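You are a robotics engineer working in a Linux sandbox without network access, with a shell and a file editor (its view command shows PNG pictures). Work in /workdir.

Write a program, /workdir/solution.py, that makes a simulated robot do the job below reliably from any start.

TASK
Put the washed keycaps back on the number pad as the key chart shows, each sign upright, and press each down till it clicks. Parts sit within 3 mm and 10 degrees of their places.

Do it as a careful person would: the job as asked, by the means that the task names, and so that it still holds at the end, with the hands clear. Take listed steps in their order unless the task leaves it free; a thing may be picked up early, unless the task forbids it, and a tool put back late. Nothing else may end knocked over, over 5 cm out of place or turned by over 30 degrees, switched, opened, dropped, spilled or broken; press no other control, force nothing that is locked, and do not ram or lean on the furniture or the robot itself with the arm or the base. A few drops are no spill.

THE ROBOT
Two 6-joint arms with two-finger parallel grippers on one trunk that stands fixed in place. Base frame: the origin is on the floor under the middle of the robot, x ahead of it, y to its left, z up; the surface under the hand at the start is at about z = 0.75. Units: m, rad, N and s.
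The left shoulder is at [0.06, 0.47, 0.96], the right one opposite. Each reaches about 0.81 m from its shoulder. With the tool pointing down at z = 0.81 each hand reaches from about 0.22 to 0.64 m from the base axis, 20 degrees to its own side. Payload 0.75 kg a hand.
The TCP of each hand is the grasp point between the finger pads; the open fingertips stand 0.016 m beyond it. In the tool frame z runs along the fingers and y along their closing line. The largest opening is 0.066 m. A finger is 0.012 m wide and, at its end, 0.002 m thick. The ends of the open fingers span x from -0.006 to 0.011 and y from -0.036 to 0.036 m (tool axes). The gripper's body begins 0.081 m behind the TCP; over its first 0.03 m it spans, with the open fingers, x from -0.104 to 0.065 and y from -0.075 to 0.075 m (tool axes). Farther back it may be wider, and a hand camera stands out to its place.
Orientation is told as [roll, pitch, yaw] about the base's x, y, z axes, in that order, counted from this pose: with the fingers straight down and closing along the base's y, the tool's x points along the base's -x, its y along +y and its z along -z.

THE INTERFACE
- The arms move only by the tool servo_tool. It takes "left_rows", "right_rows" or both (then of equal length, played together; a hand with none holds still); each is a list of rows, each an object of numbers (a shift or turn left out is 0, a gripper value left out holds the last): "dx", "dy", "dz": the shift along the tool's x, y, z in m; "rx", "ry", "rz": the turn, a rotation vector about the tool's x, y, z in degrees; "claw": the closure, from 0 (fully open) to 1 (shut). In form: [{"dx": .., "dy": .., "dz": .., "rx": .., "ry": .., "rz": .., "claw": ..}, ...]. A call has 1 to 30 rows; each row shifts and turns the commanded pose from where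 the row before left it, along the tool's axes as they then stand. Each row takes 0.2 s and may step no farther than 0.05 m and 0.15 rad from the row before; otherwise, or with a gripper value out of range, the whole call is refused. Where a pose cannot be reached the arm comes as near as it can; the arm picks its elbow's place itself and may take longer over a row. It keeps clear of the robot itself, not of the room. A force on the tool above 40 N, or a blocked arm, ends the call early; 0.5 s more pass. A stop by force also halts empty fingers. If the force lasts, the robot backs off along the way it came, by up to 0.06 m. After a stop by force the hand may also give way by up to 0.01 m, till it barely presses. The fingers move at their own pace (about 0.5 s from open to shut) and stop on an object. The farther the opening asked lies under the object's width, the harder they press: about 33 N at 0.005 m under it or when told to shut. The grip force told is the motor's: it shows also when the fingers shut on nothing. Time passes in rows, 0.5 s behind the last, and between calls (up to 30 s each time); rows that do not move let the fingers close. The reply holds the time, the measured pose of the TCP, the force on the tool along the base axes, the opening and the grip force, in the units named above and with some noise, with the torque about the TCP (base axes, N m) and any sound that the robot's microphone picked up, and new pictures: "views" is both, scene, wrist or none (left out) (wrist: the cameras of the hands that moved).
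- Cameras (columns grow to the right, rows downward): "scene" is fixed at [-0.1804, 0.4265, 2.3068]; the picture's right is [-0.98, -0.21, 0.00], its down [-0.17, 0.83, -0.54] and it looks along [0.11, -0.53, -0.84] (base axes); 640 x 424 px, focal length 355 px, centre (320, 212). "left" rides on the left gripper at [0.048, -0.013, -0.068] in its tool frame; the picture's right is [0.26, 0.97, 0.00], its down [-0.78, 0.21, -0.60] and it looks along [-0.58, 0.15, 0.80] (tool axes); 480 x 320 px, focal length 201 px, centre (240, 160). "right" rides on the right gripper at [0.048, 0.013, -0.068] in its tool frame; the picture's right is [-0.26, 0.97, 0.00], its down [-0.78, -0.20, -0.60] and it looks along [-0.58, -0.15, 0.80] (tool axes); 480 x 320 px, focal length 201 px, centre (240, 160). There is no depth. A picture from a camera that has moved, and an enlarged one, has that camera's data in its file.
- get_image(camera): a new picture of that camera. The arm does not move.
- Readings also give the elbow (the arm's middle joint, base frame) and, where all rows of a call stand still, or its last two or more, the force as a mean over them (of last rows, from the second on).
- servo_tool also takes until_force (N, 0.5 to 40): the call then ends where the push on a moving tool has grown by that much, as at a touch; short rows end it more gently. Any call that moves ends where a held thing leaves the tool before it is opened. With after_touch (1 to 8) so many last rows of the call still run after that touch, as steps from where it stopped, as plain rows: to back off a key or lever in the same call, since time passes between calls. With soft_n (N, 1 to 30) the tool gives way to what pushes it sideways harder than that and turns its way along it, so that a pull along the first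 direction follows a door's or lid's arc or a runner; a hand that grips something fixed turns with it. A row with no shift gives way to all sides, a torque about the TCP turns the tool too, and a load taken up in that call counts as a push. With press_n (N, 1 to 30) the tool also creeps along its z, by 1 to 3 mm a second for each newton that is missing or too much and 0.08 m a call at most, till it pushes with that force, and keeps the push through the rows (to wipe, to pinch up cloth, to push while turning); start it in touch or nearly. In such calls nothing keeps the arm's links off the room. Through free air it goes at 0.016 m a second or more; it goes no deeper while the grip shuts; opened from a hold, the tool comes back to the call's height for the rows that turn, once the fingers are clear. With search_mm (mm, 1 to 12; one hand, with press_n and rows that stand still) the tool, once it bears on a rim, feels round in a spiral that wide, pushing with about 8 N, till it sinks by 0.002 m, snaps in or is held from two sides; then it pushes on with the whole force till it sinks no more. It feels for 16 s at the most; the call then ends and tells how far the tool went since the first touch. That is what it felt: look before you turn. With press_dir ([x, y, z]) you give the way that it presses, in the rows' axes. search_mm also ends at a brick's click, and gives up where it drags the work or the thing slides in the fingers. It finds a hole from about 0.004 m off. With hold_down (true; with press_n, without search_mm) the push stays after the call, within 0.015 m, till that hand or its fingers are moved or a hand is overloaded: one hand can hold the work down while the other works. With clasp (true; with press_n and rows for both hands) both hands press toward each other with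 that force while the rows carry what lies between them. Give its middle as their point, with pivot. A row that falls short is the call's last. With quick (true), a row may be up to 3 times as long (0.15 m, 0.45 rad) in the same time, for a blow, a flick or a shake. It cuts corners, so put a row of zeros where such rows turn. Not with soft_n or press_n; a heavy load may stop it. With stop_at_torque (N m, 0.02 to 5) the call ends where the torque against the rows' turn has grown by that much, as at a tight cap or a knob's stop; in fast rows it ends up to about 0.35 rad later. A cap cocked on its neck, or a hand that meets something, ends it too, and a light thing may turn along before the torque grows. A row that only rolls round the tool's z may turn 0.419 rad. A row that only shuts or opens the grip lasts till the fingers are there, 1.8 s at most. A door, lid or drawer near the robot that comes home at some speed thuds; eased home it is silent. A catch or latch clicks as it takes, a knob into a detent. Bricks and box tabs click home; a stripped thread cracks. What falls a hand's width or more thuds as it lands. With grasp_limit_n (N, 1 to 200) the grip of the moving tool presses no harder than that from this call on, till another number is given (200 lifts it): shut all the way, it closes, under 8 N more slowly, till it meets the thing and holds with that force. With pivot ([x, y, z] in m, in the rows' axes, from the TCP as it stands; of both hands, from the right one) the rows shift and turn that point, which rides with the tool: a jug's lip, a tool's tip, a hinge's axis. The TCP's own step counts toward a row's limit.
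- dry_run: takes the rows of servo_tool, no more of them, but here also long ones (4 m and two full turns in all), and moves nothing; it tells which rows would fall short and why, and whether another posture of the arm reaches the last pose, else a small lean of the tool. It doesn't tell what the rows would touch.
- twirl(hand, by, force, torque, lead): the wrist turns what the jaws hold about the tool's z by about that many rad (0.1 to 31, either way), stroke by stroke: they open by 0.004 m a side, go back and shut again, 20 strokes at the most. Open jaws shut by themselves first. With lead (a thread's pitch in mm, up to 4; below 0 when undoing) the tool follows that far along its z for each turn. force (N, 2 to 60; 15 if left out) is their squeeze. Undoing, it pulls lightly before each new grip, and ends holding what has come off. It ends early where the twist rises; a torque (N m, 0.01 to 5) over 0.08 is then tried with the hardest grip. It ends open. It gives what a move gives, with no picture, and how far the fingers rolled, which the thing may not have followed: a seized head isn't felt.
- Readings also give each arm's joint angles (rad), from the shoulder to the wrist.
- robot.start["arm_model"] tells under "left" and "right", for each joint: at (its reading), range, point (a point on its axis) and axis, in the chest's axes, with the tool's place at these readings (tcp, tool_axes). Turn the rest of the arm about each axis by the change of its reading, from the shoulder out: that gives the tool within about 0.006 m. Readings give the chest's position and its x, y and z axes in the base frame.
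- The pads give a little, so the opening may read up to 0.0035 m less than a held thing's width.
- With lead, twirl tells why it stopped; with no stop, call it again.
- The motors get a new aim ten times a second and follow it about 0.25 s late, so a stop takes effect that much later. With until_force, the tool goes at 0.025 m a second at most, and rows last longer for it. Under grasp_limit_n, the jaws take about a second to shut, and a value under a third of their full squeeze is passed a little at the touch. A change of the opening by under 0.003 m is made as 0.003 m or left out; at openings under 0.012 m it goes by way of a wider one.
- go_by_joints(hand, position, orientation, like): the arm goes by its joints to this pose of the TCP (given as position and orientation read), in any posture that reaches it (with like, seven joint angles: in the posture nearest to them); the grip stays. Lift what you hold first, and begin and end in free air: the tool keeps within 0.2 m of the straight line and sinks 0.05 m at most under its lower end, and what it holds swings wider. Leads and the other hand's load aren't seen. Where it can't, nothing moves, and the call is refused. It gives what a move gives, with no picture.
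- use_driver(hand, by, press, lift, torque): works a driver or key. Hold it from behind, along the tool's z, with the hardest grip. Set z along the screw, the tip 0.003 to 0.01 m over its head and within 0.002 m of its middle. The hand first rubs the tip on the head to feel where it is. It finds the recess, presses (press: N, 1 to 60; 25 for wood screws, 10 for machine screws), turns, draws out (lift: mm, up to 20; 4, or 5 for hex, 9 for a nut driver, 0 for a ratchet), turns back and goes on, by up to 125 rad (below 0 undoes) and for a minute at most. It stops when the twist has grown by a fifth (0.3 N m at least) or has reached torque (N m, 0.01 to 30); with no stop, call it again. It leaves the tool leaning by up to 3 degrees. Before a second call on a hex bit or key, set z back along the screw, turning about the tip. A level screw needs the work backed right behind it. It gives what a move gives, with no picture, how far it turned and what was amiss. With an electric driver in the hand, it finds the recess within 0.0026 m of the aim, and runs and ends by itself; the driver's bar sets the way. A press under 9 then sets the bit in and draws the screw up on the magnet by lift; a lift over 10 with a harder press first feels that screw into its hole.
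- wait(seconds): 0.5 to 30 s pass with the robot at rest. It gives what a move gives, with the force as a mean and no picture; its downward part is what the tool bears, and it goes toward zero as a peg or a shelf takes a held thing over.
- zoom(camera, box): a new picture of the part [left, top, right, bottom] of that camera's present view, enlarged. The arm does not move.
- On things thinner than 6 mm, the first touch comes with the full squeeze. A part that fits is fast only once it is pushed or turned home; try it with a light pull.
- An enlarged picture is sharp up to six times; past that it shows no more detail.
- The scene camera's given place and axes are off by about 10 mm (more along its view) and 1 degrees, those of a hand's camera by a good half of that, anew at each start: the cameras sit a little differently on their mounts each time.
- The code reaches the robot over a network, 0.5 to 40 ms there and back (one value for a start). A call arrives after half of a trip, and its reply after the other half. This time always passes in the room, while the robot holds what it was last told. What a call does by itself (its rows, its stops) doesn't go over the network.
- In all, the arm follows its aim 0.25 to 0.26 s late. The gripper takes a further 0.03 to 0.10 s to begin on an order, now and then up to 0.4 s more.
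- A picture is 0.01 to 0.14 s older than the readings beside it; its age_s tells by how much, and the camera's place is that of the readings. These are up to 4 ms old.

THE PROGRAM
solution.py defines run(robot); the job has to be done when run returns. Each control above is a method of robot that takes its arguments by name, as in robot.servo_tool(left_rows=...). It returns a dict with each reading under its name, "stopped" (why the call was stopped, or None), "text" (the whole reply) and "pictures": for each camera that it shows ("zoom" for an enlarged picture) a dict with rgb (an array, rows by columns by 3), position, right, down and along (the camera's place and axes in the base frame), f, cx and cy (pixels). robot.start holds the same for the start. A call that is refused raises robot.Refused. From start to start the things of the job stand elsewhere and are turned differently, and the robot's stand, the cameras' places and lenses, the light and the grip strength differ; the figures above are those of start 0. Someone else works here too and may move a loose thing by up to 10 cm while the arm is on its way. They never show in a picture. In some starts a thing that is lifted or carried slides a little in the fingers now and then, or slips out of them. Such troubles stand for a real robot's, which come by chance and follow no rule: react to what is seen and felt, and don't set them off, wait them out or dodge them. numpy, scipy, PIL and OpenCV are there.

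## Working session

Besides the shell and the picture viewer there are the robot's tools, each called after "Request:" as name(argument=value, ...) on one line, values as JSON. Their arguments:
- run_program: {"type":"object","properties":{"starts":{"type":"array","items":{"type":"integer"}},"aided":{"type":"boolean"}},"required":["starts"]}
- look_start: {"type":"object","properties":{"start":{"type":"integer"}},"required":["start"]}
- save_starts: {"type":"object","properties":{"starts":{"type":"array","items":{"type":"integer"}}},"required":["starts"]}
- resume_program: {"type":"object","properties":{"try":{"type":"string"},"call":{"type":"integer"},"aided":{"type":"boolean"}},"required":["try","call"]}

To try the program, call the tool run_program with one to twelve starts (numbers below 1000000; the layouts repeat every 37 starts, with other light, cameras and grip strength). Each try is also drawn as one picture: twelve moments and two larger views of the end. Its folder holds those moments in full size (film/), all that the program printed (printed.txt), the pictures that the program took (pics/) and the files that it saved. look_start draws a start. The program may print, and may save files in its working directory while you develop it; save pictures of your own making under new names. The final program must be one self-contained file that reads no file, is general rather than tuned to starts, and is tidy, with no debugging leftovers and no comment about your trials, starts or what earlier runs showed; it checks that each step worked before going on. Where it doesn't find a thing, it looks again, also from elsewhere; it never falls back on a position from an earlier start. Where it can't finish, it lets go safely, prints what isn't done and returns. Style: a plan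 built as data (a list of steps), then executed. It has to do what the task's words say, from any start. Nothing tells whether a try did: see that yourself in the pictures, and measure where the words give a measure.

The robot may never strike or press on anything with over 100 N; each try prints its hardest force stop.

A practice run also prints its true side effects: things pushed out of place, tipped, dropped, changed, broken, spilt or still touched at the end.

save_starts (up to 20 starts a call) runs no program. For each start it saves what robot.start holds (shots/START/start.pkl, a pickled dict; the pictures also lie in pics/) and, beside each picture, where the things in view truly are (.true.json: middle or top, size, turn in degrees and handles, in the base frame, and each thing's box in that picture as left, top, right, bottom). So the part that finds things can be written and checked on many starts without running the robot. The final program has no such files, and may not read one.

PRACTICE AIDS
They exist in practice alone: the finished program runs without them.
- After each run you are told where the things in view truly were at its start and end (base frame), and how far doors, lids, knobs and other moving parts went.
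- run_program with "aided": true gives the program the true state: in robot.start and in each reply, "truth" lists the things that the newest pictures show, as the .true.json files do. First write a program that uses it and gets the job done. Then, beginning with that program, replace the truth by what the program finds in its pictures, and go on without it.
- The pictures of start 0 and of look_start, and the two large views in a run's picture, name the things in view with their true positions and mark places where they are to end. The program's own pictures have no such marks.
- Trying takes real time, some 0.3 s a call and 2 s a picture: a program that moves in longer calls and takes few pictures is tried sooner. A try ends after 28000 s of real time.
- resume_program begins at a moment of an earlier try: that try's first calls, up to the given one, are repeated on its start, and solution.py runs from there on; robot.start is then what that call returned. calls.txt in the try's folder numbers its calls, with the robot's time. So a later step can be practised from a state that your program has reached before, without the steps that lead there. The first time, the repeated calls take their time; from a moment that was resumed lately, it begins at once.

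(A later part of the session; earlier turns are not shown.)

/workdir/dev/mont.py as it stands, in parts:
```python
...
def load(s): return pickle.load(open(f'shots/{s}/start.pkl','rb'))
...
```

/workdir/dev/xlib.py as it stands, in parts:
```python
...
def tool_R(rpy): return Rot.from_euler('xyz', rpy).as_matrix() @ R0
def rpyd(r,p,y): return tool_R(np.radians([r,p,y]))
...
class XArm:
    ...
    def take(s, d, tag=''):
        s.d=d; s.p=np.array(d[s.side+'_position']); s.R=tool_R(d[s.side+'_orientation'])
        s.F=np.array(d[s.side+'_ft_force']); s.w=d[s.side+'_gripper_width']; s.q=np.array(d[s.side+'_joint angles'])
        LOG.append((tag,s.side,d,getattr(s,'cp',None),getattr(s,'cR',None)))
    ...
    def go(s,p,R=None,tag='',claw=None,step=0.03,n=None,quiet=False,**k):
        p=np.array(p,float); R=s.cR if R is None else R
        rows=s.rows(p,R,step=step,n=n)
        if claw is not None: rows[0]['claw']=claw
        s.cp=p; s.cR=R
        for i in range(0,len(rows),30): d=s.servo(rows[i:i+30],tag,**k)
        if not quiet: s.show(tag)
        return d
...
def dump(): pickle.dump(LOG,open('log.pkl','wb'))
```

```bash
cd /workdir; ls runs/004_start0 runs/004_start0/pics; head -c 6500 runs/004_start0/printed.txt; head -20 runs/004_start0/calls.txt
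```

```text
runs/004_start0:
calls.txt
film
film.png
log.pkl
pics
printed.txt
solution.py

runs/004_start0/pics:
000_left.json
000_left.png
000_right.json
000_right.png
000_scene.json
000_scene.png
007_right.json
007_right.png
008_zoom.json
008_zoom.png
010_right.json
010_right.png
011_zoom.json
011_zoom.png
047_right.json
047_right.png
050_right.json
050_right.png
052_right.json
052_right.png
054_right.json
054_right.png
058_right.json
058_right.png
059_zoom.json
059_zoom.png
zero       t=0.7 p [ 0.3253 -0.1394  0.9936] err mm [ 0.   0.2 -0.1] deg [0. 0. 0.] F [1.9 2.7 2.3] w 0.0661 
zero       t=1.4 p [ 0.3253 -0.1395  0.9936] err mm [ 0.   0.1 -0.1] deg [0. 0. 0.] F [1.8 2.7 1.7] w 0.0661 
clock: 1.4
left_position: [0.2639, 0.1215, 1.0795]
left_orientation: [0.01, 0.004, -0.002]
left_ft_force: [1.5, -2.4, 2.1]
left_mean force: [1.58, -2.15, 1.7]
left_torque: [0.04, 0.12, -0.02]
left_gripper_width: 0.0661
left_gripper_force: 0.0
left_joint angles: [1.042, 0.164, 0.0, 1.297, -0.002, 1.693, 1.04]
left_elbow: [0.1141, 0.3771, 1.246]
right_position: [0.3253, -0.1395, 0.9936]
right_orientation: [-0.011, 0.007, 0.002]
right_ft_force: [1.8, 2.7, 1.7]
right_mean force: [1.64, 2.52, 1.94]
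right_torque: [-0.2, 0.09, -0.01]
right_gripper_width: 0.0661
right_gripper_force: 0.1
right_joint angles: [0.895, 0.241, 0.0, 1.475, 0.0, 1.438, 0.892]
right_elbow: [0.1411, -0.369, 1.2371]
right joints allow a turn about the tool's z of: [2.094, -3.84]
chest position: [-0.0, 0.0, 0.9601]
chest axes: [[1.0, 0.0, 0.0], [0.0, 1.0, 0.0], [0.0, 0.0, 1.0]]
['stopped', 'text', 'clock', 'left_position', 'left_orientation', 'left_ft_force', 'left_mean force', 'left_torque', 'left_gripper_width', 'left_gripper_force', 'left_joint angles', 'left_elbow', 'right_position', 'right_orientation', 'right_ft_force', 'right_mean force', 'right_torque', 'right_gripper_width', 'right_gripper_force', 'right_joint angles', 'right_elbow', "right joints allow a turn about the tool's z of", 'chest position', 'chest axes', 'truth', 'pictures']
l away     t=3.6 p [0.3505 0.299  0.995 ] err mm [ 0.5 -1.  -5. ] deg [0.11 0.97 0.11] F [ 8.4 -4.5  1.6] w 0.0661 
over       t=6.0 p [ 0.479  -0.0687  0.9103] err mm [-21.   -8.7  -9.7] deg [-1.2   1.49  0.13] F [ 2.3  2.  -2.1] w 0.0661 
zero       t=6.7 p [ 0.4802 -0.0673  0.9102] err mm [-19.8  -7.3  -9.8] deg [-0.8   1.09  0.12] F [ 6.1  5.8 -2.1] w 0.0661 
taken ['stopped', 'text', 'taken', 'truth', 'pictures']
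2.00 times; it has an f, cx and cy of its own {'position': array([ 0.434 , -0.0538,  0.9783]), 'right': array([ 0.2549,  0.9668, -0.0171]), 'down': array([ 0.7875, -0.1973,  0.5838]), 'along': array([ 0.561 , -0.1623, -0.8117]), 'f': 402.3, 'cx': 194.0, 'cy': 210.0, 'age_s': 0.117, 'rgb': (320, 480, 3)}
low        t=8.1 p [ 0.4792 -0.0687  0.8414] err mm [-20.8  -8.7  11.4] deg [0.   0.23 0.  ] F [-9.1 -7.5  1.9] w 0.0661 
s01        t=8.8 p [ 0.4812 -0.0667  0.8406] err mm [-20.8  -6.7  10.6] deg [ 0.29 -0.11  0.  ] F [-16.4 -15.   -0.5] w 0.0661 
s01        t=9.6 p [ 0.4823 -0.0661  0.8403] err mm [-21.7  -6.1  10.3] deg [ 0.29 -0.11  0.  ] F [-16.  -15.9  -1.3] w 0.0661 
s01        t=10.3 p [ 0.4847 -0.0657  0.8395] err mm [-21.3  -5.7   9.5] deg [0.17 0.   0.  ] F [-16.7 -15.5  -0.2] w 0.0661 
s01        t=11.0 p [ 0.4869 -0.066   0.8399] err mm [-21.1  -6.    9.9] deg [0.29 0.   0.  ] F [-16.5 -15.   -0.4] w 0.0661 
s01        t=11.7 p [ 0.4888 -0.0653  0.8399] err mm [-21.2  -5.3   9.9] deg [ 0.29 -0.11  0.  ] F [-15.3 -13.6  -0.2] w 0.0661 
s0-1       t=12.4 p [ 0.4889 -0.0655  0.8399] err mm [-19.1  -5.5   9.9] deg [ 0.29 -0.11  0.  ] F [-5.6 -4.6  0.6] w 0.0661 
s0-1       t=13.1 p [ 0.4875 -0.0669  0.8354] err mm [-18.5  -6.9   5.4] deg [0.   0.23 0.  ] F [9.3 8.9 1.4] w 0.0661 
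s0-1       t=13.8 p [ 0.4848 -0.0685  0.829 ] err mm [-19.2  -8.5  -1. ] deg [-0.4   0.63  0.12] F [12.4 11.7 -0.3] w 0.0661 
s0-1       t=14.6 p [ 0.4818 -0.0697  0.8223] err mm [-20.2  -9.7  -7.7] deg [-0.8   1.03  0.06] F [15.8 13.9 -1.4] w 0.0661 
s0-1       t=15.3 p [ 0.4792 -0.0705  0.8185] err mm [-20.8 -10.5 -11.5] deg [-1.09  1.32  0.13] F [18.  17.  -2.3] w 0.0661 
s11        t=16.0 p [ 0.4782 -0.0692  0.8188] err mm [-21.8 -11.2 -11.2] deg [-1.09  1.32  0.13] F [-0.7 -0.1 -1.9] w 0.0661 
s11        t=16.7 p [ 0.4787 -0.0662  0.8234] err mm [-21.3 -10.2  -6.6] deg [-0.8   0.97  0.18] F [-7.3 -8.3 -2.9] w 0.0661 
s11        t=17.4 p [ 0.4791 -0.0637  0.8278] err mm [-20.9  -9.7  -2.2] deg [-0.52  0.69  0.23] F [-10.3 -10.5  -2.9] w 0.0661 
s11        t=18.1 p [ 0.4796 -0.0612  0.8323] err mm [-20.4  -9.2   2.3] deg [-0.17  0.4   0.17] F [-12.2 -12.8  -1. ] w 0.0661 
s11        t=18.9 p [ 0.4815 -0.0582  0.8387] err mm [-18.5  -8.2   8.7] deg [ 0.34 -0.11  0.11] F [-16.4 -16.3  -0.3] w 0.0661 
s1-1       t=19.7 p [ 0.4812 -0.0578  0.8384] err mm [-18.8  -5.8   8.4] deg [ 0.34 -0.23  0.17] F [6.7 6.5 2.2] w 0.0661 
s1-1       t=20.4 p [ 0.4793 -0.0602  0.8328] err mm [-20.7  -6.2   2.8] deg [-0.11  0.29  0.06] F [10.  10.3  1.2] w 0.0661 
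s1-1       t=21.1 p [ 0.479  -0.0631  0.8284] err mm [-21.   -7.1  -1.6] deg [-0.52  0.63  0.  ] F [12.2 11.9 -0.4] w 0.0661 
s1-1       t=21.8 p [ 0.4785 -0.0653  0.8249] err mm [-21.5  -7.3  -5.1] deg [-0.69  0.92  0.01] F [13.7 13.9 -0.1] w 0.0661 
s1-1       t=22.5 p [ 0.4783 -0.0678  0.8214] err mm [-21.7  -7.8  -8.6] deg [-0.92  1.09  0.01] F [15.  16.5 -2. ] w 0.0661 
s21        t=23.2 p [ 0.4784 -0.0684  0.8208] err mm [-21.6  -8.4 -11.2] deg [-0.97  1.2   0.01] F [ 6.9  6.7 -3.6] w 0.0661 
s21        t=24.0 p [ 0.4777 -0.0693  0.821 ] err mm [-22.3  -9.3 -13. ] deg [-1.2   1.38  0.01] F [ 3.1  2.5 -4.2] w 0.0661 
s21        t=24.7 p [ 0.478  -0.0691  0.8234] err mm [-22.   -9.1 -12.6] deg [-1.09  1.32  0.01] F [11.6 11.4 -3.7] w 0.0661 
s21        t=25.4 p [ 0.4774 -0.0698  0.8238] err mm [-22.6  -9.8 -14.2] deg [-1.15  1.49  0.01] F [ 6.9  6.5 -3.6] w 0.0661 
s21        t=26.1 p [ 0.4768 -0.0705  0.8247] err mm [-23.2 -10.5 -15.3] deg [-1.49  1.72  0.02] F [-2.1 -2.2 -5.4] w 0.0661 
s2-1       t=26.8 p [ 0.4771 -0.0701  0.8259] err mm [-22.9 -10.1 -12.1] deg [-1.32  1.49  0.02] F [14.5 14.3 -2.1] w 0.0661 
s2-1       t=27.5 p [ 0.4776 -0.0696  0.8255] err mm [-22.4  -9.6 -10.5] deg [-1.09  1.32  0.01] F [17.7 16.9 -1.8] w 0.0661 
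s2-1       t=28.5 p [ 0.4782 -0.0692  0.8246] err mm [-21.8  -9.2  -9.4] deg [-0.97  1.2   0.01] F [16.2 15.7 -1.4] w 0.0661 
s2-1       t=29.2 p [ 0.4777 -0.0695  0.8238] err mm [-22.3  -9.5  -8.2] deg [-0.97  1.2   0.01] F [ 6.8  6.8 -1.1] w 0.0661 
s2-1       t=30.0 p [ 0.4784 -0.069   0.8235] err mm [-21.6  -9.   -6.5] deg [-0.8   1.03  0.01] F [15.2 15.  -0.9] w 0.0661 
claw.6     t=31.5 p [ 0.4783 -0.0689  0.8235] err mm [-21.7  -8.9  -6.5] deg [-0.8   1.09  0.01] F [ 3.3  4.  -2.6] w 0.0258 
claw1      t=33.2 p [ 0.4783 -0.0689  0.8239] err mm [-21.7  -8.9  -6.1] deg [-0.69  1.09 -0.11] F [ 0.4  1.9 -1.8] w 0.0 
tilt       t=34.2 p [ 0.4777 -0.069   0.8505] err mm [-22.3  -9. 1 0.7 s servo_tool
2 1.4 s servo_tool
3 3.6 s servo_tool
4 6.0 s servo_tool
5 6.7 s servo_tool
6 6.7 s get_image
7 6.8 s zoom
8 8.1 s servo_tool
9 8.1 s get_image
10 8.1 s zoom
11 8.8 s servo_tool
12 9.6 s servo_tool
13 10.3 s servo_tool
14 11.0 s servo_tool
15 11.7 s servo_tool
16 12.4 s servo_tool
17 13.1 s servo_tool
18 13.8 s servo_tool
19 14.6 s servo_tool
20 15.3 s servo_tool
```

View /workdir/runs/004_start0/film.png

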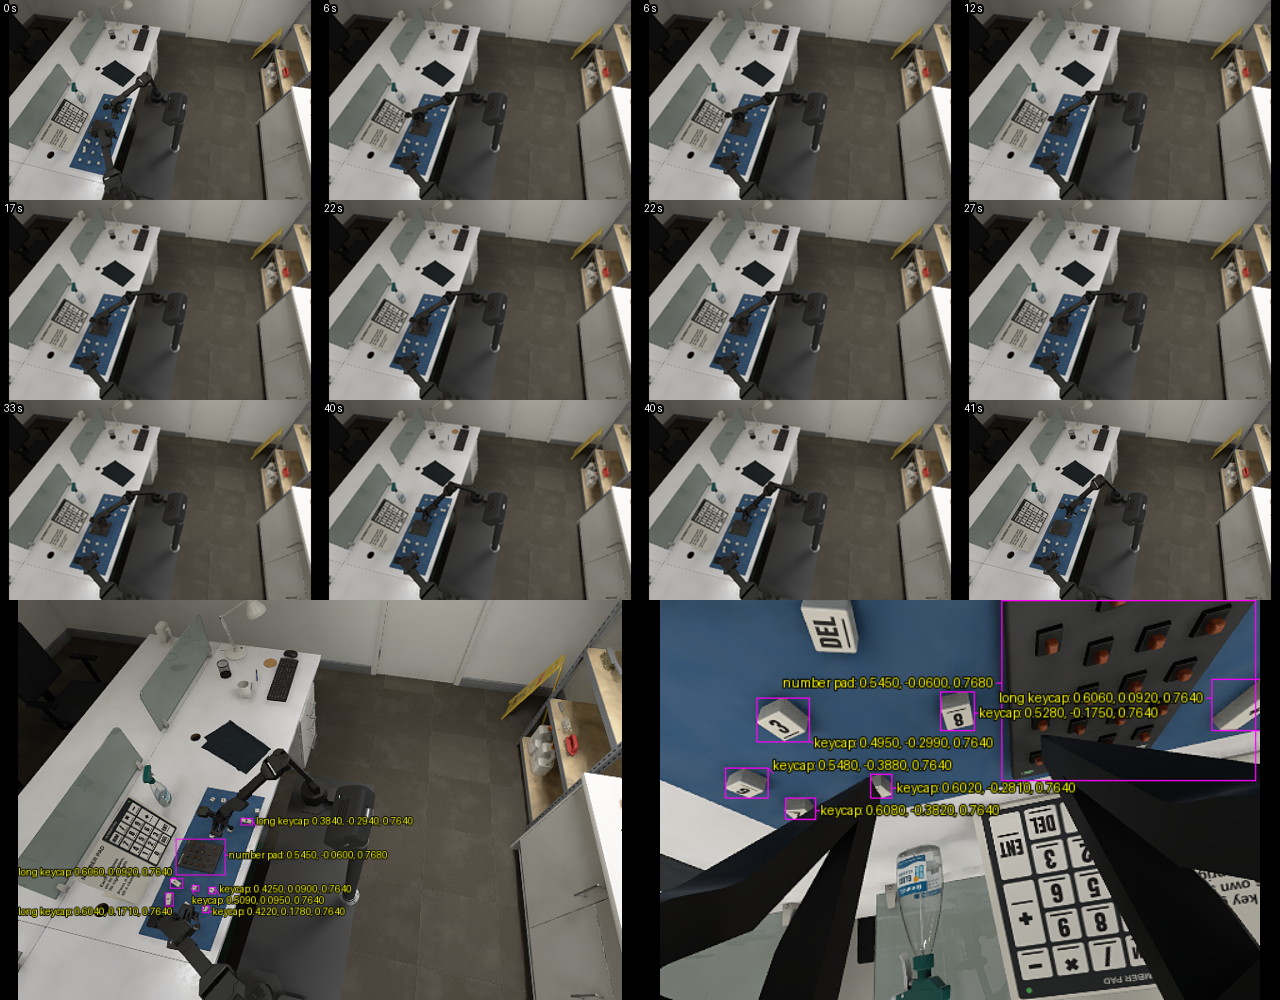

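```bash
cd /workdir; cat > dev/tile.py <<'E'
import sys, cv2, numpy as np
def tile(ims, cols, out, labels=None, gamma=1.0):
    h=max(i.shape[0] for i in ims); w=max(i.shape[1] for i in ims)
    rows=(len(ims)+cols-1)//cols
    M=np.zeros((rows*h,cols*w,3),np.uint8)
    for k,i in enumerate(ims):
        if i.ndim==2: i=np.dstack([i]*3)
        if gamma!=1: i=(255*(i/255.)**gamma).astype(np.uint8)
        i=np.ascontiguousarray(i)
        if labels: cv2.putText(i,str(labels[k]),(3,14),0,0.45,(0,255,255),1)
        M[k//cols*h:k//cols*h+i.shape[0],k%cols*w:k%cols*w+i.shape[1]]=i
    cv2.imwrite(out,M)
if __name__=='__main__':
    out=sys.argv[1]; cols=int(sys.argv[2]); fs=sys.argv[3:]
    tile([cv2.imread(f) for f in fs],cols,out,[f.split('/')[-1] for f in fs],0.75)
E
P=runs/004_start0/pics; python3 dev/tile.py view/a.png 3 $P/007_right.png $P/008_zoom.png $P/010_right.png $P/011_zoom.png $P/047_right.png $P/050_right.png $P/054_right.png $P/058_right.png $P/059_zoom.png
python3 - <<'E'
import pickle
L=pickle.load(open('/workdir/runs/004_start0/log.pkl','rb'))
for t,s,d,cp,cR in L:
    if t in('over','low','tilt','chart'): print(t,d['stopped'],d['text'][:330].replace('\n',' | '),'...',d['text'][-260:].replace('\n',' | '), d.get('right_joint angles'));print()
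E
```

```text
over None clock: 6.0 | left_position: [0.3504, 0.3001, 0.9945] | left_orientation: [0.002, 0.017, 0.004] | left_ft_force: [7.0, -4.8, 1.3] | left_torque: [0.16, 0.17, 0.01] | left_gripper_width: 0.0661 | left_gripper_force: 0.1 | left_joint angles: [0.525, -0.04, 0.0, 1.84, 0.007, 1.36, 0.525] | left_elbow: [0.101, 0.446, 1.2619] | right_position: [0.479,  ... oached as far as the arm can: row 7 (row 7: the arm is stretched; short by 0.022 m and 0.0 rad) | right joints allow a turn about the tool's z of: [2.269, -3.665] | chest position: [-0.0, 0.0, 0.9601] | chest axes: [[1.0, 0.0, 0.0], [0.0, 1.0, 0.0], [0.0, 0.0, 1.0]] [0.763, 1.105, 0.0, 0.236, 0.003, 1.834, 0.761]

low None clock: 8.1 | left_position: [0.3502, 0.3002, 0.9945] | left_orientation: [0.002, 0.017, 0.004] | left_ft_force: [6.7, -4.4, 0.5] | left_torque: [0.16, 0.13, 0.0] | left_gripper_width: 0.0661 | left_gripper_force: 0.1 | left_joint angles: [0.525, -0.04, 0.0, 1.84, 0.007, 1.36, 0.525] | left_elbow: [0.101, 0.446, 1.2619] | right_position: [0.4792,  ... int angles: [0.763, 0.986, 0.0, 0.702, 0.003, 1.457, 0.763] | right_elbow: [0.265, -0.275, 1.076] | right joints allow a turn about the tool's z of: [2.269, -3.665] | chest position: [-0.0, 0.0, 0.9601] | chest axes: [[1.0, 0.0, 0.0], [0.0, 1.0, 0.0], [0.0, 0.0, 1.0]] [0.763, 0.986, 0.0, 0.702, 0.003, 1.457, 0.763]

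tilt None clock: 34.2 | left_position: [0.3501, 0.3008, 0.9959] | left_orientation: [-0.002, 0.012, 0.005] | left_ft_force: [2.5, -2.2, 0.5] | left_torque: [0.04, 0.06, -0.01] | left_gripper_width: 0.0661 | left_gripper_force: 0.2 | left_joint angles: [0.524, -0.047, 0.0, 1.843, 0.009, 1.356, 0.525] | left_elbow: [0.0988, 0.447, 1.262] | right_position: [0 ... ched as far as the arm can: row 2 (row 2: the arm is stretched; short by 0.023 m and 0.105 rad) | right joints allow a turn about the tool's z of: [2.269, -3.665] | chest position: [-0.0, 0.0, 0.9601] | chest axes: [[1.0, 0.0, 0.0], [0.0, 1.0, 0.0], [0.0, 0.0, 1.0]] [0.742, 1.169, 0.0, 0.316, 0.07, 1.756, 0.754]

tilt None taken ... taken None

chart None clock: 36.4 | left_position: [0.3501, 0.3008, 0.996] | left_orientation: [-0.002, 0.012, 0.005] | left_ft_force: [0.4, -2.6, -0.9] | left_torque: [0.1, 0.08, 0.07] | left_gripper_width: 0.0661 | left_gripper_force: 0.0 | left_joint angles: [0.524, -0.047, 0.0, 1.843, 0.009, 1.356, 0.525] | left_elbow: [0.0989, 0.447, 1.2629] | right_position: [0. ...  angles: [0.976, 0.698, 0.0, 1.475, -1.087, 0.78, 1.717] | right_elbow: [0.1941, -0.2721, 1.1511] | right joints allow a turn about the tool's z of: [1.222, -4.712] | chest position: [-0.0, 0.0, 0.9601] | chest axes: [[1.0, 0.0, 0.0], [0.0, 1.0, 0.0], [0.0, 0.0, 1.0]] [0.976, 0.698, 0.0, 1.475, -1.087, 0.78, 1.717]

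chart None taken ... taken None
```

View /workdir/view/a.png

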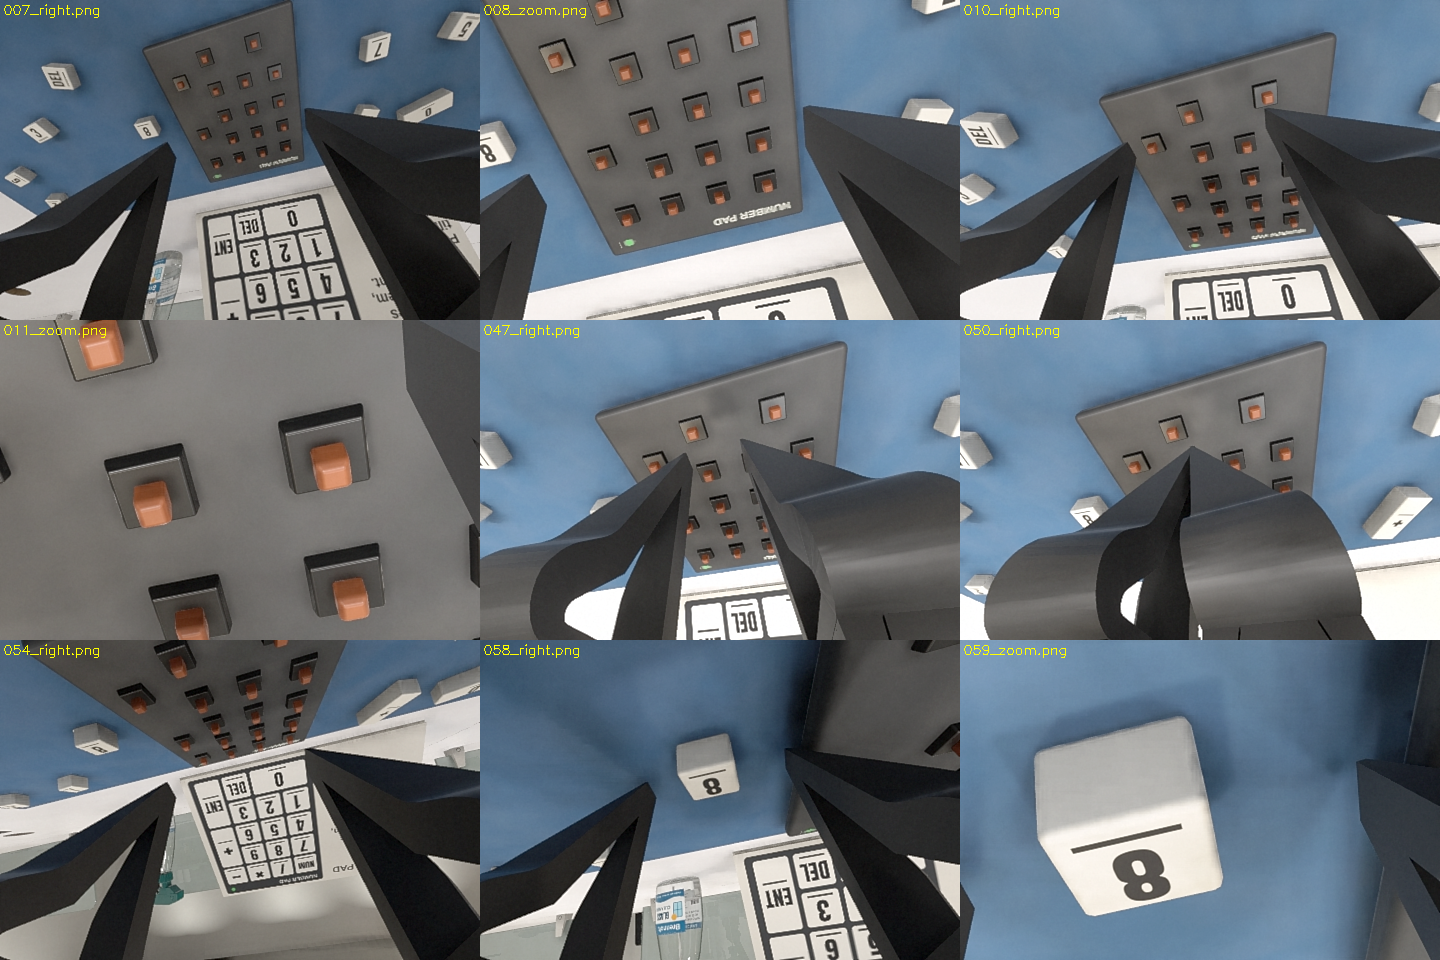

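```bash
cd /workdir
python3 - <<'E'
import json,pickle,numpy as np
from scipy.spatial.transform import Rotation as Rot
np.set_printoptions(precision=4,suppress=True,linewidth=150)
for c in ['scene','left','right']:
  for x in json.load(open(f'/workdir/shots/23/pics/000_{c}.true.json'))['things']:
    if 'keycap' not in x['name'] and c=='scene': print(x)
# zero-configuration of model
for s in (0,1,2):
  d=pickle.load(open(f'/workdir/shots/{s}/start.pkl','rb'))
  for side in ('left','right'):
    m=d['arm_model'][side]
    P=np.array(m['point']);A=np.array(m['axis']);tcp=np.array(m['tcp']);R=np.array(m['tool_axes']).T
    for j in range(6,-1,-1):
        if j==2: continue
        r=Rot.from_rotvec(-A[j]/np.linalg.norm(A[j])*m['at'][j]).as_matrix()
        P[j+1:]=(P[j+1:]-P[j])@r.T+P[j];A[j+1:]=A[j+1:]@r.T;tcp=r@(tcp-P[j])+P[j];R=r@R
    if s==0: print(side);print(np.hstack([P,A]));print(R)
    print(s,side,P[3],P[5],tcp)
E
```

```text
{'name': 'number pad', 'centre': [0.435, -0.061, 0.768], 'size': [0.15, 0.196, 0.025], 'yaw': -89.0, 'tilt': 0, 'foot_top_z': [0.756, 0.781], 'box': [122, 208, 172, 238]}
{'name': 'blue parts board', 'centre': [0.395, -0.061, 0.753], 'size': [0.8, 0.34, 0.006], 'yaw': -89.0, 'tilt': 0, 'foot_top_z': [0.75, 0.756], 'box': [62, 177, 224, 286]}
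{'name': 'key chart', 'centre': [0.71, 0.001, 0.883], 'size': [0.42, 0.193, 0.265], 'yaw': -84.0, 'tilt': 0, 'foot_top_z': [0.75, 1.015], 'box': [37, 150, 142, 243]}
left
[[ 0.06    0.47   -0.048   0.      0.     -1.    ]
 [ 0.06    0.47    0.     -0.      1.      0.    ]
 [ 0.06    0.47    0.      0.      0.      0.    ]
 [ 0.1196  0.4701  0.3    -0.      1.      0.    ]
 [ 0.1196  0.47    0.5    -0.0001  0.     -1.    ]
 [ 0.1196  0.47    0.6001 -0.0001  1.      0.    ]
 [ 0.1197  0.47    0.7048 -0.0002  0.0001 -1.    ]]
[[ 1.      0.0007 -0.0006]
 [-0.0007  1.     -0.0001]
 [ 0.0006  0.0001  1.    ]]
0 left [0.1196 0.4701 0.3   ] [0.1196 0.47   0.6001] [0.1197 0.47   0.7998]
right
[[ 0.06   -0.47   -0.0481  0.      0.      1.    ]
 [ 0.06   -0.47    0.     -0.      1.      0.    ]
 [ 0.06   -0.47    0.      0.      0.      0.    ]
 [ 0.1196 -0.47    0.3    -0.      1.     -0.    ]
 [ 0.1196 -0.47    0.5001  0.      0.      1.    ]
 [ 0.1196 -0.47    0.6001 -0.0001  1.     -0.0001]
 [ 0.1196 -0.47    0.7048  0.0001  0.      1.    ]]
[[ 1.     -0.0008 -0.0007]
 [ 0.0009  1.      0.    ]
 [ 0.0007 -0.      1.    ]]
0 right [ 0.1196 -0.47    0.3   ] [ 0.1196 -0.47    0.6001] [ 0.1195 -0.47    0.7998]
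1 left [0.1195 0.47   0.3   ] [0.1195 0.47   0.6   ] [0.1194 0.47   0.7998]
1 right [ 0.1196 -0.47    0.3   ] [ 0.1196 -0.47    0.6   ] [ 0.1195 -0.47    0.7997]
2 left [0.1196 0.47   0.3   ] [0.1196 0.47   0.6   ] [0.1196 0.47   0.7997]
2 right [ 0.1195 -0.47    0.3   ] [ 0.1196 -0.47    0.6001] [ 0.1195 -0.47    0.7998]
```

```bash
cd /workdir; cat >> dev/xlib.py <<'E'
SH={'left':np.array([0.06,0.47,0.96]),'right':np.array([0.06,-0.47,0.96])}
L1=math.hypot(0.05955,0.3); AL=math.atan2(0.05955,0.3); L2=0.3; L3=0.1998
def Rz(a): c,s=math.cos(a),math.sin(a); return np.array([[c,-s,0],[s,c,0],[0,0,1.]])
def Ry(a): c,s=math.cos(a),math.sin(a); return np.array([[c,0,s],[0,1,0],[-s,0,c]])
def fk(side,u):
    A=Rz(u[0]); B=A@Ry(u[1]+u[2]); R=B@Rz(u[3])@Ry(u[4])@Rz(u[5])
    return SH[side]+A@Ry(u[1]+AL)[:,2]*L1+B[:,2]*L2+R[:,2]*L3,R
def ik(side,p,R):
    w=p-L3*R[:,2]-SH[side]; d=np.linalg.norm(w)
    if d>=L1+L2: return None
    u1=math.atan2(w[1],w[0]); g=math.atan2(math.hypot(w[0],w[1]),w[2])
    a1=g-math.acos((L1**2+d*d-L2**2)/(2*L1*d)); a2=g+math.acos((L2**2+d*d-L1**2)/(2*L2*d))
    W=(Rz(u1)@Ry(a2)).T@R
    return np.array([u1,a1-AL,a2-a1+AL,math.atan2(W[1,2],W[0,2]),math.acos(W[2,2]),math.atan2(W[2,1],-W[2,0])])
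E
cat > dev/x2.py <<'E'
def run(robot):
    a=XArm(robot,'right'); b=XArm(robot,'left')
    b.go([0.30,0.35,1.0],rpyd(0,0,0),'l away',quiet=True)
    a.go([0.40,-0.14,0.88],rpyd(0,0,0),'over')
    a.go([0.40,-0.14,0.84],rpyd(0,0,0),'over')
    u=ik('right',a.cp,a.cR)
    # per joint staircase
    for j in range(6):
        for sg,n in ((1,10),(-1,14)):
            for i in range(n):
                u[j]+=sg*(0.004 if j<3 else 0.006)
                p,R=fk('right',u); a.go(p,R,f'j{j}',quiet=True)
    rng=np.random.default_rng(0)
    u0=u.copy()
    for i in range(30):
        u=u0+rng.normal(0,0.015,6)
        p,R=fk('right',u); a.go(p,R,'rand',quiet=True)
        if i%5==0:
            d=robot.wait(seconds=1.0); a.take(d,'wait')
    for x,y,z in [(0.3,-0.3,0.85),(0.3,-0.3,0.9),(0.3,-0.3,0.83),(0.5,-0.15,0.83),(0.5,-0.15,0.9),(0.5,-0.15,0.83),(0.36,0,0.9),(0.36,0,0.83)]:
        a.go([x,y,z],rpyd(0,0,0),'big')
    a.go([0.4,-0.15,0.9],rpyd(0,0,0),'big')
    dump()
E
cat dev/xlib.py dev/x2.py > solution.py
```

```text
(no output)
```

Request:
run_program(starts=[0,38])

```text
start 0: the program ran to its end; ended at 154 s after 192 calls; force stops 0; side effects: none; picture: runs/005_start0/film.png
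truly, at the start (base frame, m): number pad middle [0.545, -0.06, 0.768], turned -90.0 degrees; keycap middle [0.422, 0.178, 0.764], turned -92.0 degrees; keycap middle [0.602, -0.281, 0.764], turned -84.0 degrees; keycap middle [0.426, 0.256, 0.764], turned -70.0 degrees; keycap middle [0.601, 0.263, 0.764], turned -85.0 degrees; keycap middle [0.509, 0.095, 0.764], turned -89.0 degrees; keycap middle [0.528, -0.175, 0.764], turned -92.0 degrees; keycap middle [0.425, 0.09, 0.764], turned -100.0 degrees; long keycap middle [0.606, 0.092, 0.764], turned -108.0 degrees; keycap middle [0.511, 0.266, 0.764], turned -82.0 degrees; keycap middle [0.513, 0.179, 0.764], turned -110.0 degrees; keycap middle [0.347, -0.363, 0.764], turned 113.0 degrees; keycap middle [0.608, -0.382, 0.764], turned -106.0 degrees; keycap middle [0.495, -0.299, 0.764], turned 98.0 degrees; long keycap middle [0.384, -0.294, 0.764], turned 85.0 degrees; long keycap middle [0.604, 0.171, 0.764], turned -71.0 degrees
truly, at the end (base frame, m): number pad middle [0.545, -0.06, 0.768], turned -90.0 degrees; keycap middle [0.422, 0.178, 0.764], turned -92.0 degrees; keycap middle [0.602, -0.281, 0.764], turned -84.0 degrees; keycap middle [0.426, 0.256, 0.764], turned -70.0 degrees; keycap middle [0.601, 0.263, 0.764], turned -85.0 degrees; keycap middle [0.509, 0.095, 0.764], turned -89.0 degrees; keycap middle [0.528, -0.175, 0.764], turned -92.0 degrees; keycap middle [0.425, 0.09, 0.764], turned -100.0 degrees; long keycap middle [0.606, 0.092, 0.764], turned -108.0 degrees; keycap middle [0.511, 0.266, 0.764], turned -82.0 degrees; keycap middle [0.513, 0.179, 0.764], turned -110.0 degrees; keycap middle [0.347, -0.363, 0.764], turned 113.0 degrees; long keycap middle [0.384, -0.294, 0.764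], turned 85.0 degrees; long keycap middle [0.604, 0.171, 0.764], turned -71.0 degrees; keycap middle [0.449, -0.227, 0.764], turned 161.0 degrees; blue parts board middle [0.505, -0.06, 0.753], turned -90.0 degrees
over       t=3.9 p [ 0.3979 -0.1409  0.8836] err mm [-2.1 -0.9  3.6] deg [-0.17  0.23  0.17] F [-8.8 -7.7  0.1] w 0.0661 
over       t=4.8 p [ 0.4023 -0.1375  0.8475] err mm [2.3 2.5 7.5] deg [ 0.46 -0.51  0.17] F [1.9 1.9 3. ] w 0.0661 
big        t=142.2 p [ 0.2998 -0.2983  0.8479] err mm [-0.2  1.7 -2.1] deg [ 0.    0.8  -0.11] F [ 7.7  5.8 -2.3] w 0.0661 
big        t=143.1 p [ 0.297  -0.3007  0.8939] err mm [-3.  -0.7 -6.1] deg [-0.29  1.09  0.12] F [-0.6  0.1 -6.6] w 0.0661 
big        t=144.3 p [ 0.3027 -0.2976  0.8366] err mm [2.7 2.4 6.6] deg [ 0.8  -0.57  0.  ] F [1.6 1.4 4.3] w 0.0661 
big        t=146.6 p [ 0.4981 -0.1519  0.8341] err mm [-1.9 -1.9  4.1] deg [0.29 0.23 0.11] F [-12.3  -9.6  -0.3] w 0.0661 
big        t=147.7 p [ 0.4968 -0.1525  0.8802] err mm [ -3.2  -2.5 -19.8] deg [-1.09  2.12  0.02] F [-2.6 -1.  -5.6] w 0.0661 
big        t=148.8 p [ 0.5018 -0.1481  0.8383] err mm [1.8 1.9 8.3] deg [ 0.57 -0.17  0.  ] F [3.6 1.9 3.8] w 0.0661 
big        t=151.1 p [ 0.361  -0.0027  0.9037] err mm [ 1.  -2.7  3.7] deg [0.   0.   0.11] F [-10.2 -15.4  -2.8] w 0.0661 
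big        t=152.2 p [0.3622 0.0016 0.8388] err mm [2.2 1.6 8.8] deg [ 0.46 -0.29  0.  ] F [2.  2.5 3.6] w 0.0661 
big        t=153.9 p [ 0.4006 -0.1462  0.8915] err mm [ 0.6  3.8 -8.5] deg [-0.8   0.92  0.01] F [ 9.5  9.5 -1.9] w 0.0661

start 38: the program ran to its end; ended at 155 s after 192 calls; force stops 0; side effects: none; picture: runs/005_start38/film.png
truly, at the start (base frame, m): number pad middle [0.545, -0.06, 0.768], turned -90.0 degrees; keycap middle [0.432, 0.189, 0.764], turned 103.0 degrees; keycap middle [0.606, -0.295, 0.764], turned -70.0 degrees; keycap middle [0.373, 0.243, 0.764], turned 144.0 degrees; keycap middle [0.601, 0.263, 0.764], turned -85.0 degrees; keycap middle [0.509, 0.095, 0.764], turned -89.0 degrees; keycap middle [0.463, -0.167, 0.764], turned -77.0 degrees; keycap middle [0.425, 0.09, 0.764], turned -100.0 degrees; long keycap middle [0.606, 0.092, 0.764], turned -108.0 degrees; keycap middle [0.493, 0.275, 0.764], turned 179.0 degrees; keycap middle [0.513, 0.188, 0.764], turned -41.0 degrees; keycap middle [0.511, -0.384, 0.764], turned -99.0 degrees; keycap middle [0.387, -0.375, 0.764], turned -35.0 degrees; keycap middle [0.609, -0.366, 0.764], turned 63.0 degrees; keycap middle [0.515, -0.295, 0.764], turned -75.0 degrees; long keycap middle [0.405, -0.281, 0.764], turned -176.0 degrees
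truly, at the end (base frame, m): number pad middle [0.545, -0.06, 0.768], turned -90.0 degrees; keycap middle [0.432, 0.189, 0.764], turned 103.0 degrees; keycap middle [0.606, -0.295, 0.764], turned -70.0 degrees; keycap middle [0.373, 0.243, 0.764], turned 144.0 degrees; keycap middle [0.601, 0.263, 0.764], turned -85.0 degrees; keycap middle [0.509, 0.095, 0.764], turned -89.0 degrees; keycap middle [0.463, -0.167, 0.764], turned -77.0 degrees; keycap middle [0.425, 0.09, 0.764], turned -100.0 degrees; long keycap middle [0.606, 0.092, 0.764], turned -108.0 degrees; keycap middle [0.493, 0.275, 0.764], turned 179.0 degrees; keycap middle [0.513, 0.188, 0.764], turned -41.0 degrees; keycap middle [0.511, -0.384, 0.764], turned -99.0 degrees; keycap middle [0.387, -0.375, 0.764], turned -35.0 degrees; long keycap middle [0.405, -0.281, 0.764], turned -176.0 degrees; long keycap middle [0.604, 0.171, 0.764], turned -71.0 degrees; keycap middle [0.446, -0.221, 0.764], turned -21.0 degrees
over       t=4.1 p [ 0.398  -0.1398  0.8846] err mm [-2.   0.2  4.6] deg [-0.23  0.29  0.12] F [-8.3 -7.1  0. ] w 0.0659 
over       t=5.0 p [ 0.4013 -0.137   0.8479] err mm [1.3 3.  7.9] deg [ 0.4  -0.23  0.12] F [0.6 1.5 3.2] w 0.0659 
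big        t=143.3 p [ 0.3006 -0.2981  0.8468] err mm [ 0.6  1.9 -3.2] deg [-0.4   0.69 -0.11] F [ 6.6  5.4 -2.2] w 0.0659 
big        t=144.3 p [ 0.2969 -0.3013  0.8935] err mm [-3.1 -1.3 -6.5] deg [-0.51  0.8  -0.17] F [-0.1  0.2 -6.7] w 0.0659 
big        t=145.4 p [ 0.3028 -0.2975  0.8369] err mm [2.8 2.5 6.9] deg [ 0.69 -0.69 -0.11] F [0.3 2.  4.4] w 0.0659 
big        t=147.7 p [ 0.5005 -0.1512  0.8327] err mm [ 0.5 -1.2  2.7] deg [ 0.17 -0.17 -0.17] F [-10.4  -8.3   0.6] w 0.0659 
big        t=149.0 p [ 0.4992 -0.1523  0.8794] err mm [ -0.8  -2.3 -20.6] deg [-1.2   1.78 -0.27] F [ 2.2  1.6 -4.9] w 0.0659 
big        t=150.2 p [ 0.5022 -0.1497  0.8376] err mm [2.2 0.3 7.6] deg [ 0.4  -0.4  -0.23] F [2.5 0.8 2.3] w 0.0659 
big        t=152.3 p [ 0.362  -0.0006  0.9024] err mm [ 2.  -0.6  2.4] deg [ 0.17 -0.17 -0.23] F [ -9.4 -14.7  -1.6] w 0.0659 
big        t=153.4 p [0.3623 0.0016 0.8391] err mm [2.3 1.6 9.1] deg [ 0.4  -0.4  -0.29] F [1.7 2.  3.7] w 0.0659 
big        t=155.1 p [ 0.399  -0.1494  0.8884] err mm [ -1.    0.6 -11.6] deg [-1.09  0.98 -0.22] F [10.2  8.  -1.4] w 0.0659
```

```bash
ls /workdir/runs
```

```text
002_start1
004_start0
005_start0
005_start38
```

```bash
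cd /workdir; cat > dev/a2.py <<'E'
exec(open('dev/xlib.py').read())
for run in ('005_start0',):
  L=pickle.load(open(f'runs/{run}/log.pkl','rb'))
  rows=[]
  for t,s,d,cp,cR in L:
    if s!='right' or cp is None: continue
    um=ik(s,np.array(d[s+'_position']),tool_R(d[s+'_orientation'])); uc=ik(s,cp,cR); q=np.delete(d[s+'_joint angles'],2)
    rows.append((t,uc,um,q))
  print('ik-q',np.mean([r[2]-r[3] for r in rows],0),np.std([r[2]-r[3] for r in rows],0))
  for j in range(6):
    rr=[r for r in rows if r[0]==f'j{j}']
    print(j,'cmd',' '.join(f'{1e3*(r[1][j]-rr[0][1][j]):4.0f}' for r in rr))
    print(j,'q  ',' '.join(f'{1e3*(r[3][j]-rr[0][1][j]):4.0f}' for r in rr))
    print(j,'err',' '.join(f'{1e3*(r[3][j]-r[1][j]):4.0f}' for r in rr))
  prev=None
  for r in rows:
    if r[0] in('rand','wait','big'):
        print(r[0][:4],' | '.join(f'{1e3*(r[1][j]-prev[1][j]):4.0f} {1e3*(r[3][j]-prev[3][j]):4.0f} {1e3*(r[3][j]-r[1][j]):3.0f}' for j in range(6)))
    prev=r
E
python3 dev/a2.py
```

```text
ik-q [ 0.0001 -0.0002 -0.0001 -0.0005 -0.0004  0.0012] [0.0006 0.0008 0.001  0.0009 0.0011 0.0011]
0 cmd    0    4    8   12   16   20   24   28   32   36   32   28   24   20   16   12    8    4    0   -4   -8  -12  -16  -20
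0 q     -3    3    6   11   15   20   22   27   31   34   34   32   29   24   18   15   11    6    3   -3   -4  -11  -15  -20
0 err   -3   -1   -2   -1   -1   -0   -2   -1   -1   -2    2    4    5    4    2    3    3    2    3    1    4    1    1   -0
1 cmd    0    4    8   12   16   20   24   28   32   36   32   28   24   20   16   12    8    4    0   -4   -8  -12  -16  -20
1 q     -5   -5   -4    3    5   12   12   17   19   26   28   28   28   28   28   28   28   26   26   26   26   21   17   14
1 err   -5   -9  -12   -9  -11   -8  -12  -11  -13  -10   -4   -0    4    8   12   16   20   22   26   30   34   33   33   34
2 cmd    0    4    8   12   16   20   24   28   32   36   32   28   24   20   16   12    8    4    0   -4   -8  -12  -16  -20
2 q     -9   -7   -2    5   14   14   17   21   26   31   31   31   31   28   21   15   15   10    7   -2   -6   -9  -13  -19
2 err   -9  -11  -10   -7   -2   -6   -7   -7   -6   -5   -1    3    7    8    5    3    7    6    7    2    2    3    3    1
3 cmd    0    6   12   18   24   30   36   42   48   54   48   42   36   30   24   18   12    6    0   -6  -12  -18  -24  -30
3 q     -1    1   18   20   27   29   36   43   46   53   53   52   43   41   31   20   20   11   11    1    1   -9  -18  -23
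3 err   -1   -5    6    2    3   -1   -0    1   -2   -1    5   10    7   11    7    2    8    5   11    7   13    9    6    7
4 cmd    0    6   12   18   24   30   36   42   48   54   48   42   36   30   24   18   12    6    0   -6  -12  -18  -24  -30
4 q      1    3   12   12   26   26   41   41   55   55   55   55   43   40   33   27   24   17    6   -1   -2  -11  -13  -22
4 err    1   -3   -0   -6    2   -4    5   -1    7    1    7   13    7   10    9    9   12   11    6    5   10    7   11    8
5 cmd    0    6   12   18   24   30   36   42   48   54   48   42   36   30   24   18   12    6    0   -6  -12  -18  -24  -30
5 q     -1   -1    4    9   15   20   25   36   41   44   44   37   37   30   22   15    9    6    1   -5  -10  -17  -22  -22
5 err   -1   -7   -8   -9   -9  -10  -11   -6   -7  -10   -4   -5    1   -0   -2   -3   -3   -0    1    1    2    1    2    8
rand    2    0  -2 |   -2    0  10 |   10    0  -9 |    2    0  -1 |   -8    0   8 |    5    0   2
wait    0    0  -2 |    0    0  10 |    0    0  -9 |    0    0  -1 |    0    0   8 |    0    0   2
rand   18   16  -4 |   16    0  -7 |  -20   -2  10 |  -21  -12   8 |   -1   -6   3 |   -5   -9  -2
rand  -54  -49   1 |  -17    1  12 |   -8  -18  -0 |    8    2   2 |    1    4   6 |   -5   -5  -2
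rand   41   38  -2 |   19    0  -7 |   17    4 -13 |   31   30   1 |   -2    0   8 |   10    7  -5
rand    7    5  -4 |  -14    0   7 |   -9    0  -4 |  -34  -27   8 |    3   -2   3 |   -2    0  -3
rand  -29  -20   5 |   -5    0  12 |    9    2 -11 |   22   14  -0 |   10    9   2 |    2    0  -5
wait    0   -2   3 |    0    0  12 |    0    1 -10 |    0    0  -0 |    0    2   4 |    0    0  -5
rand    5    0  -3 |    1    0  11 |   14    9 -15 |   14   16   2 |  -22  -13  13 |   17   10 -12
rand   30   28  -5 |   14    0  -3 |   -8    2  -5 |  -27  -21   8 |   41   20  -8 |    7   13  -6
rand    7    7  -4 |    8    2  -9 |    1    2  -4 |  -13  -12   9 |  -22   -6   8 |  -20  -18  -4
rand  -46  -39   3 |  -14    2   7 |    1    0  -5 |   29   19  -0 |  -18  -19   7 |  -20  -14   1
rand   13    7  -3 |  -23   -2  28 |   20   19  -6 |  -18  -10   7 |   23   11  -5 |    6   -5 -10
wait    0    0  -3 |    0   -2  26 |    0    3  -3 |    0    0   7 |    0    0  -5 |    0    0 -10
rand   30   28  -5 |   37    2  -9 |  -17   -9   5 |  -26  -23  10 |   -4    5   4 |   14   12 -12
rand   -9   -2   1 |  -29    0  20 |   18    4  -9 |   13    5   2 |  -11   -7   8 |    4   11  -4
rand  -14  -15   1 |   39    7 -12 |  -25   -7   8 |   10   12   3 |    4   -4  -1 |  -30  -28  -2
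rand  -20  -18   3 |  -21    2  10 |    6    0   2 |   29   28   3 |   -6    0   5 |   42   33 -11
rand   15    7  -5 |   14    0  -4 |  -15   -9   9 |  -30  -24   9 |   15    9  -1 |  -10    0  -1
wait    0    0  -5 |    0    0  -4 |    0   -3   6 |    0    0   9 |    0    4   3 |    0   -5  -6
rand    7    5  -7 |  -32    0  28 |  -14   -7  12 |  -10   -7  12 |    4    0  -1 |   -1   -2  -7
rand   -5    2  -0 |   -7   -9  27 |   33   10 -11 |    2   -5   5 |  -18  -13   4 |   -6    0  -2
rand  -31  -29   2 |   22    2   7 |  -22    0  11 |   21   15  -1 |   10    2  -3 |   -6    0   4
rand   44   38  -4 |  -17   -2  22 |   30   16  -3 |    9   16   6 |   14    9  -8 |   14    2  -8
rand    1    3  -2 |   24    0  -2 |  -20   -2  15 |  -32  -26  12 |  -15   -9  -2 |  -29  -21   0
wait    0    0  -2 |    0    0  -2 |    0   -2  13 |    0   -2  10 |    0    0  -2 |    0   -2  -2
rand  -33  -27   4 |   -9    0   7 |  -10  -12  11 |    6    0   4 |  -14  -12  -1 |   16    9  -9
rand   27   19  -4 |   16    0  -9 |    8    0   2 |   31   28   1 |   37   37  -0 |   13   17  -5
rand  -41  -33   4 |   -1    2  -6 |    5    0  -3 |   -9   -3   8 |  -15  -14   1 |  -12   -3   4
rand   40   31  -5 |  -24    0  18 |  -34  -26   5 |   -8   -7   9 |  -18  -11   8 |   10    1  -6
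rand   -9   -2   2 |    7    0  11 |   16    0 -11 |   -6   -6   9 |   12    5   1 |  -38  -34  -1
wait    0    0   2 |    0    0  11 |    0    2  -9 |    0    0   9 |    0    0   1 |    0    0  -1
rand    9    2  -5 |   -3   -2  12 |   -5    2  -2 |  -28  -26  11 |    8    4  -3 |   18    5 -14
rand  -12   -5   2 |   -2    0  14 |   45   36 -11 |   35   25   1 |   -6   -2   1 |  -18   -5  -1
rand   33   28  -2 |   17    0  -3 |  -11    2   2 |    1    0  -1 |   12    4  -7 |   28   26  -3
rand  -16  -13   0 |  -16    0  13 |  -38  -30  10 |   15   19   4 |  -43  -35   1 |   -9   -5   1
big -147 -148  -0 | -486 -485  14 |  805  787  -8 |    9   17  12 | -210 -204   7 | -127 -135  -7
big    0   -2  -2 | -114 -112  15 |  -70  -55   7 |    0   -3   9 |  184  174  -3 |    0    0  -7
big    0    0  -2 |  167  135 -17 |   90   76  -7 |    0   -2   7 | -257 -248   6 |    0    0  -7
big   12   11  -4 |  703  705 -15 | -1220 -1195  18 |    0    0   7 |  517  508  -2 |   12   11  -9
big    0    2  -2 |  -70  -21  34 | -109 -121   6 |    0    0   7 |  179  183   2 |    0    3  -6
big    0    1  -1 |   70   28  -8 |  109   89 -14 |    0    0   7 | -179 -167  14 |    0    2  -4
big  374  370  -5 |   -2   -6 -12 | -234 -211   9 |    0   -7   0 |  237  225   2 |  374  372  -6
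big    0    2  -3 |   60   65  -7 |  124   98 -16 |    0    0   0 | -184 -171  15 |    0    3  -3
big -248 -241   4 | -416 -375  34 |  506  496 -26 |    0    2   2 |  -90  -91  13 | -248 -241   4
```

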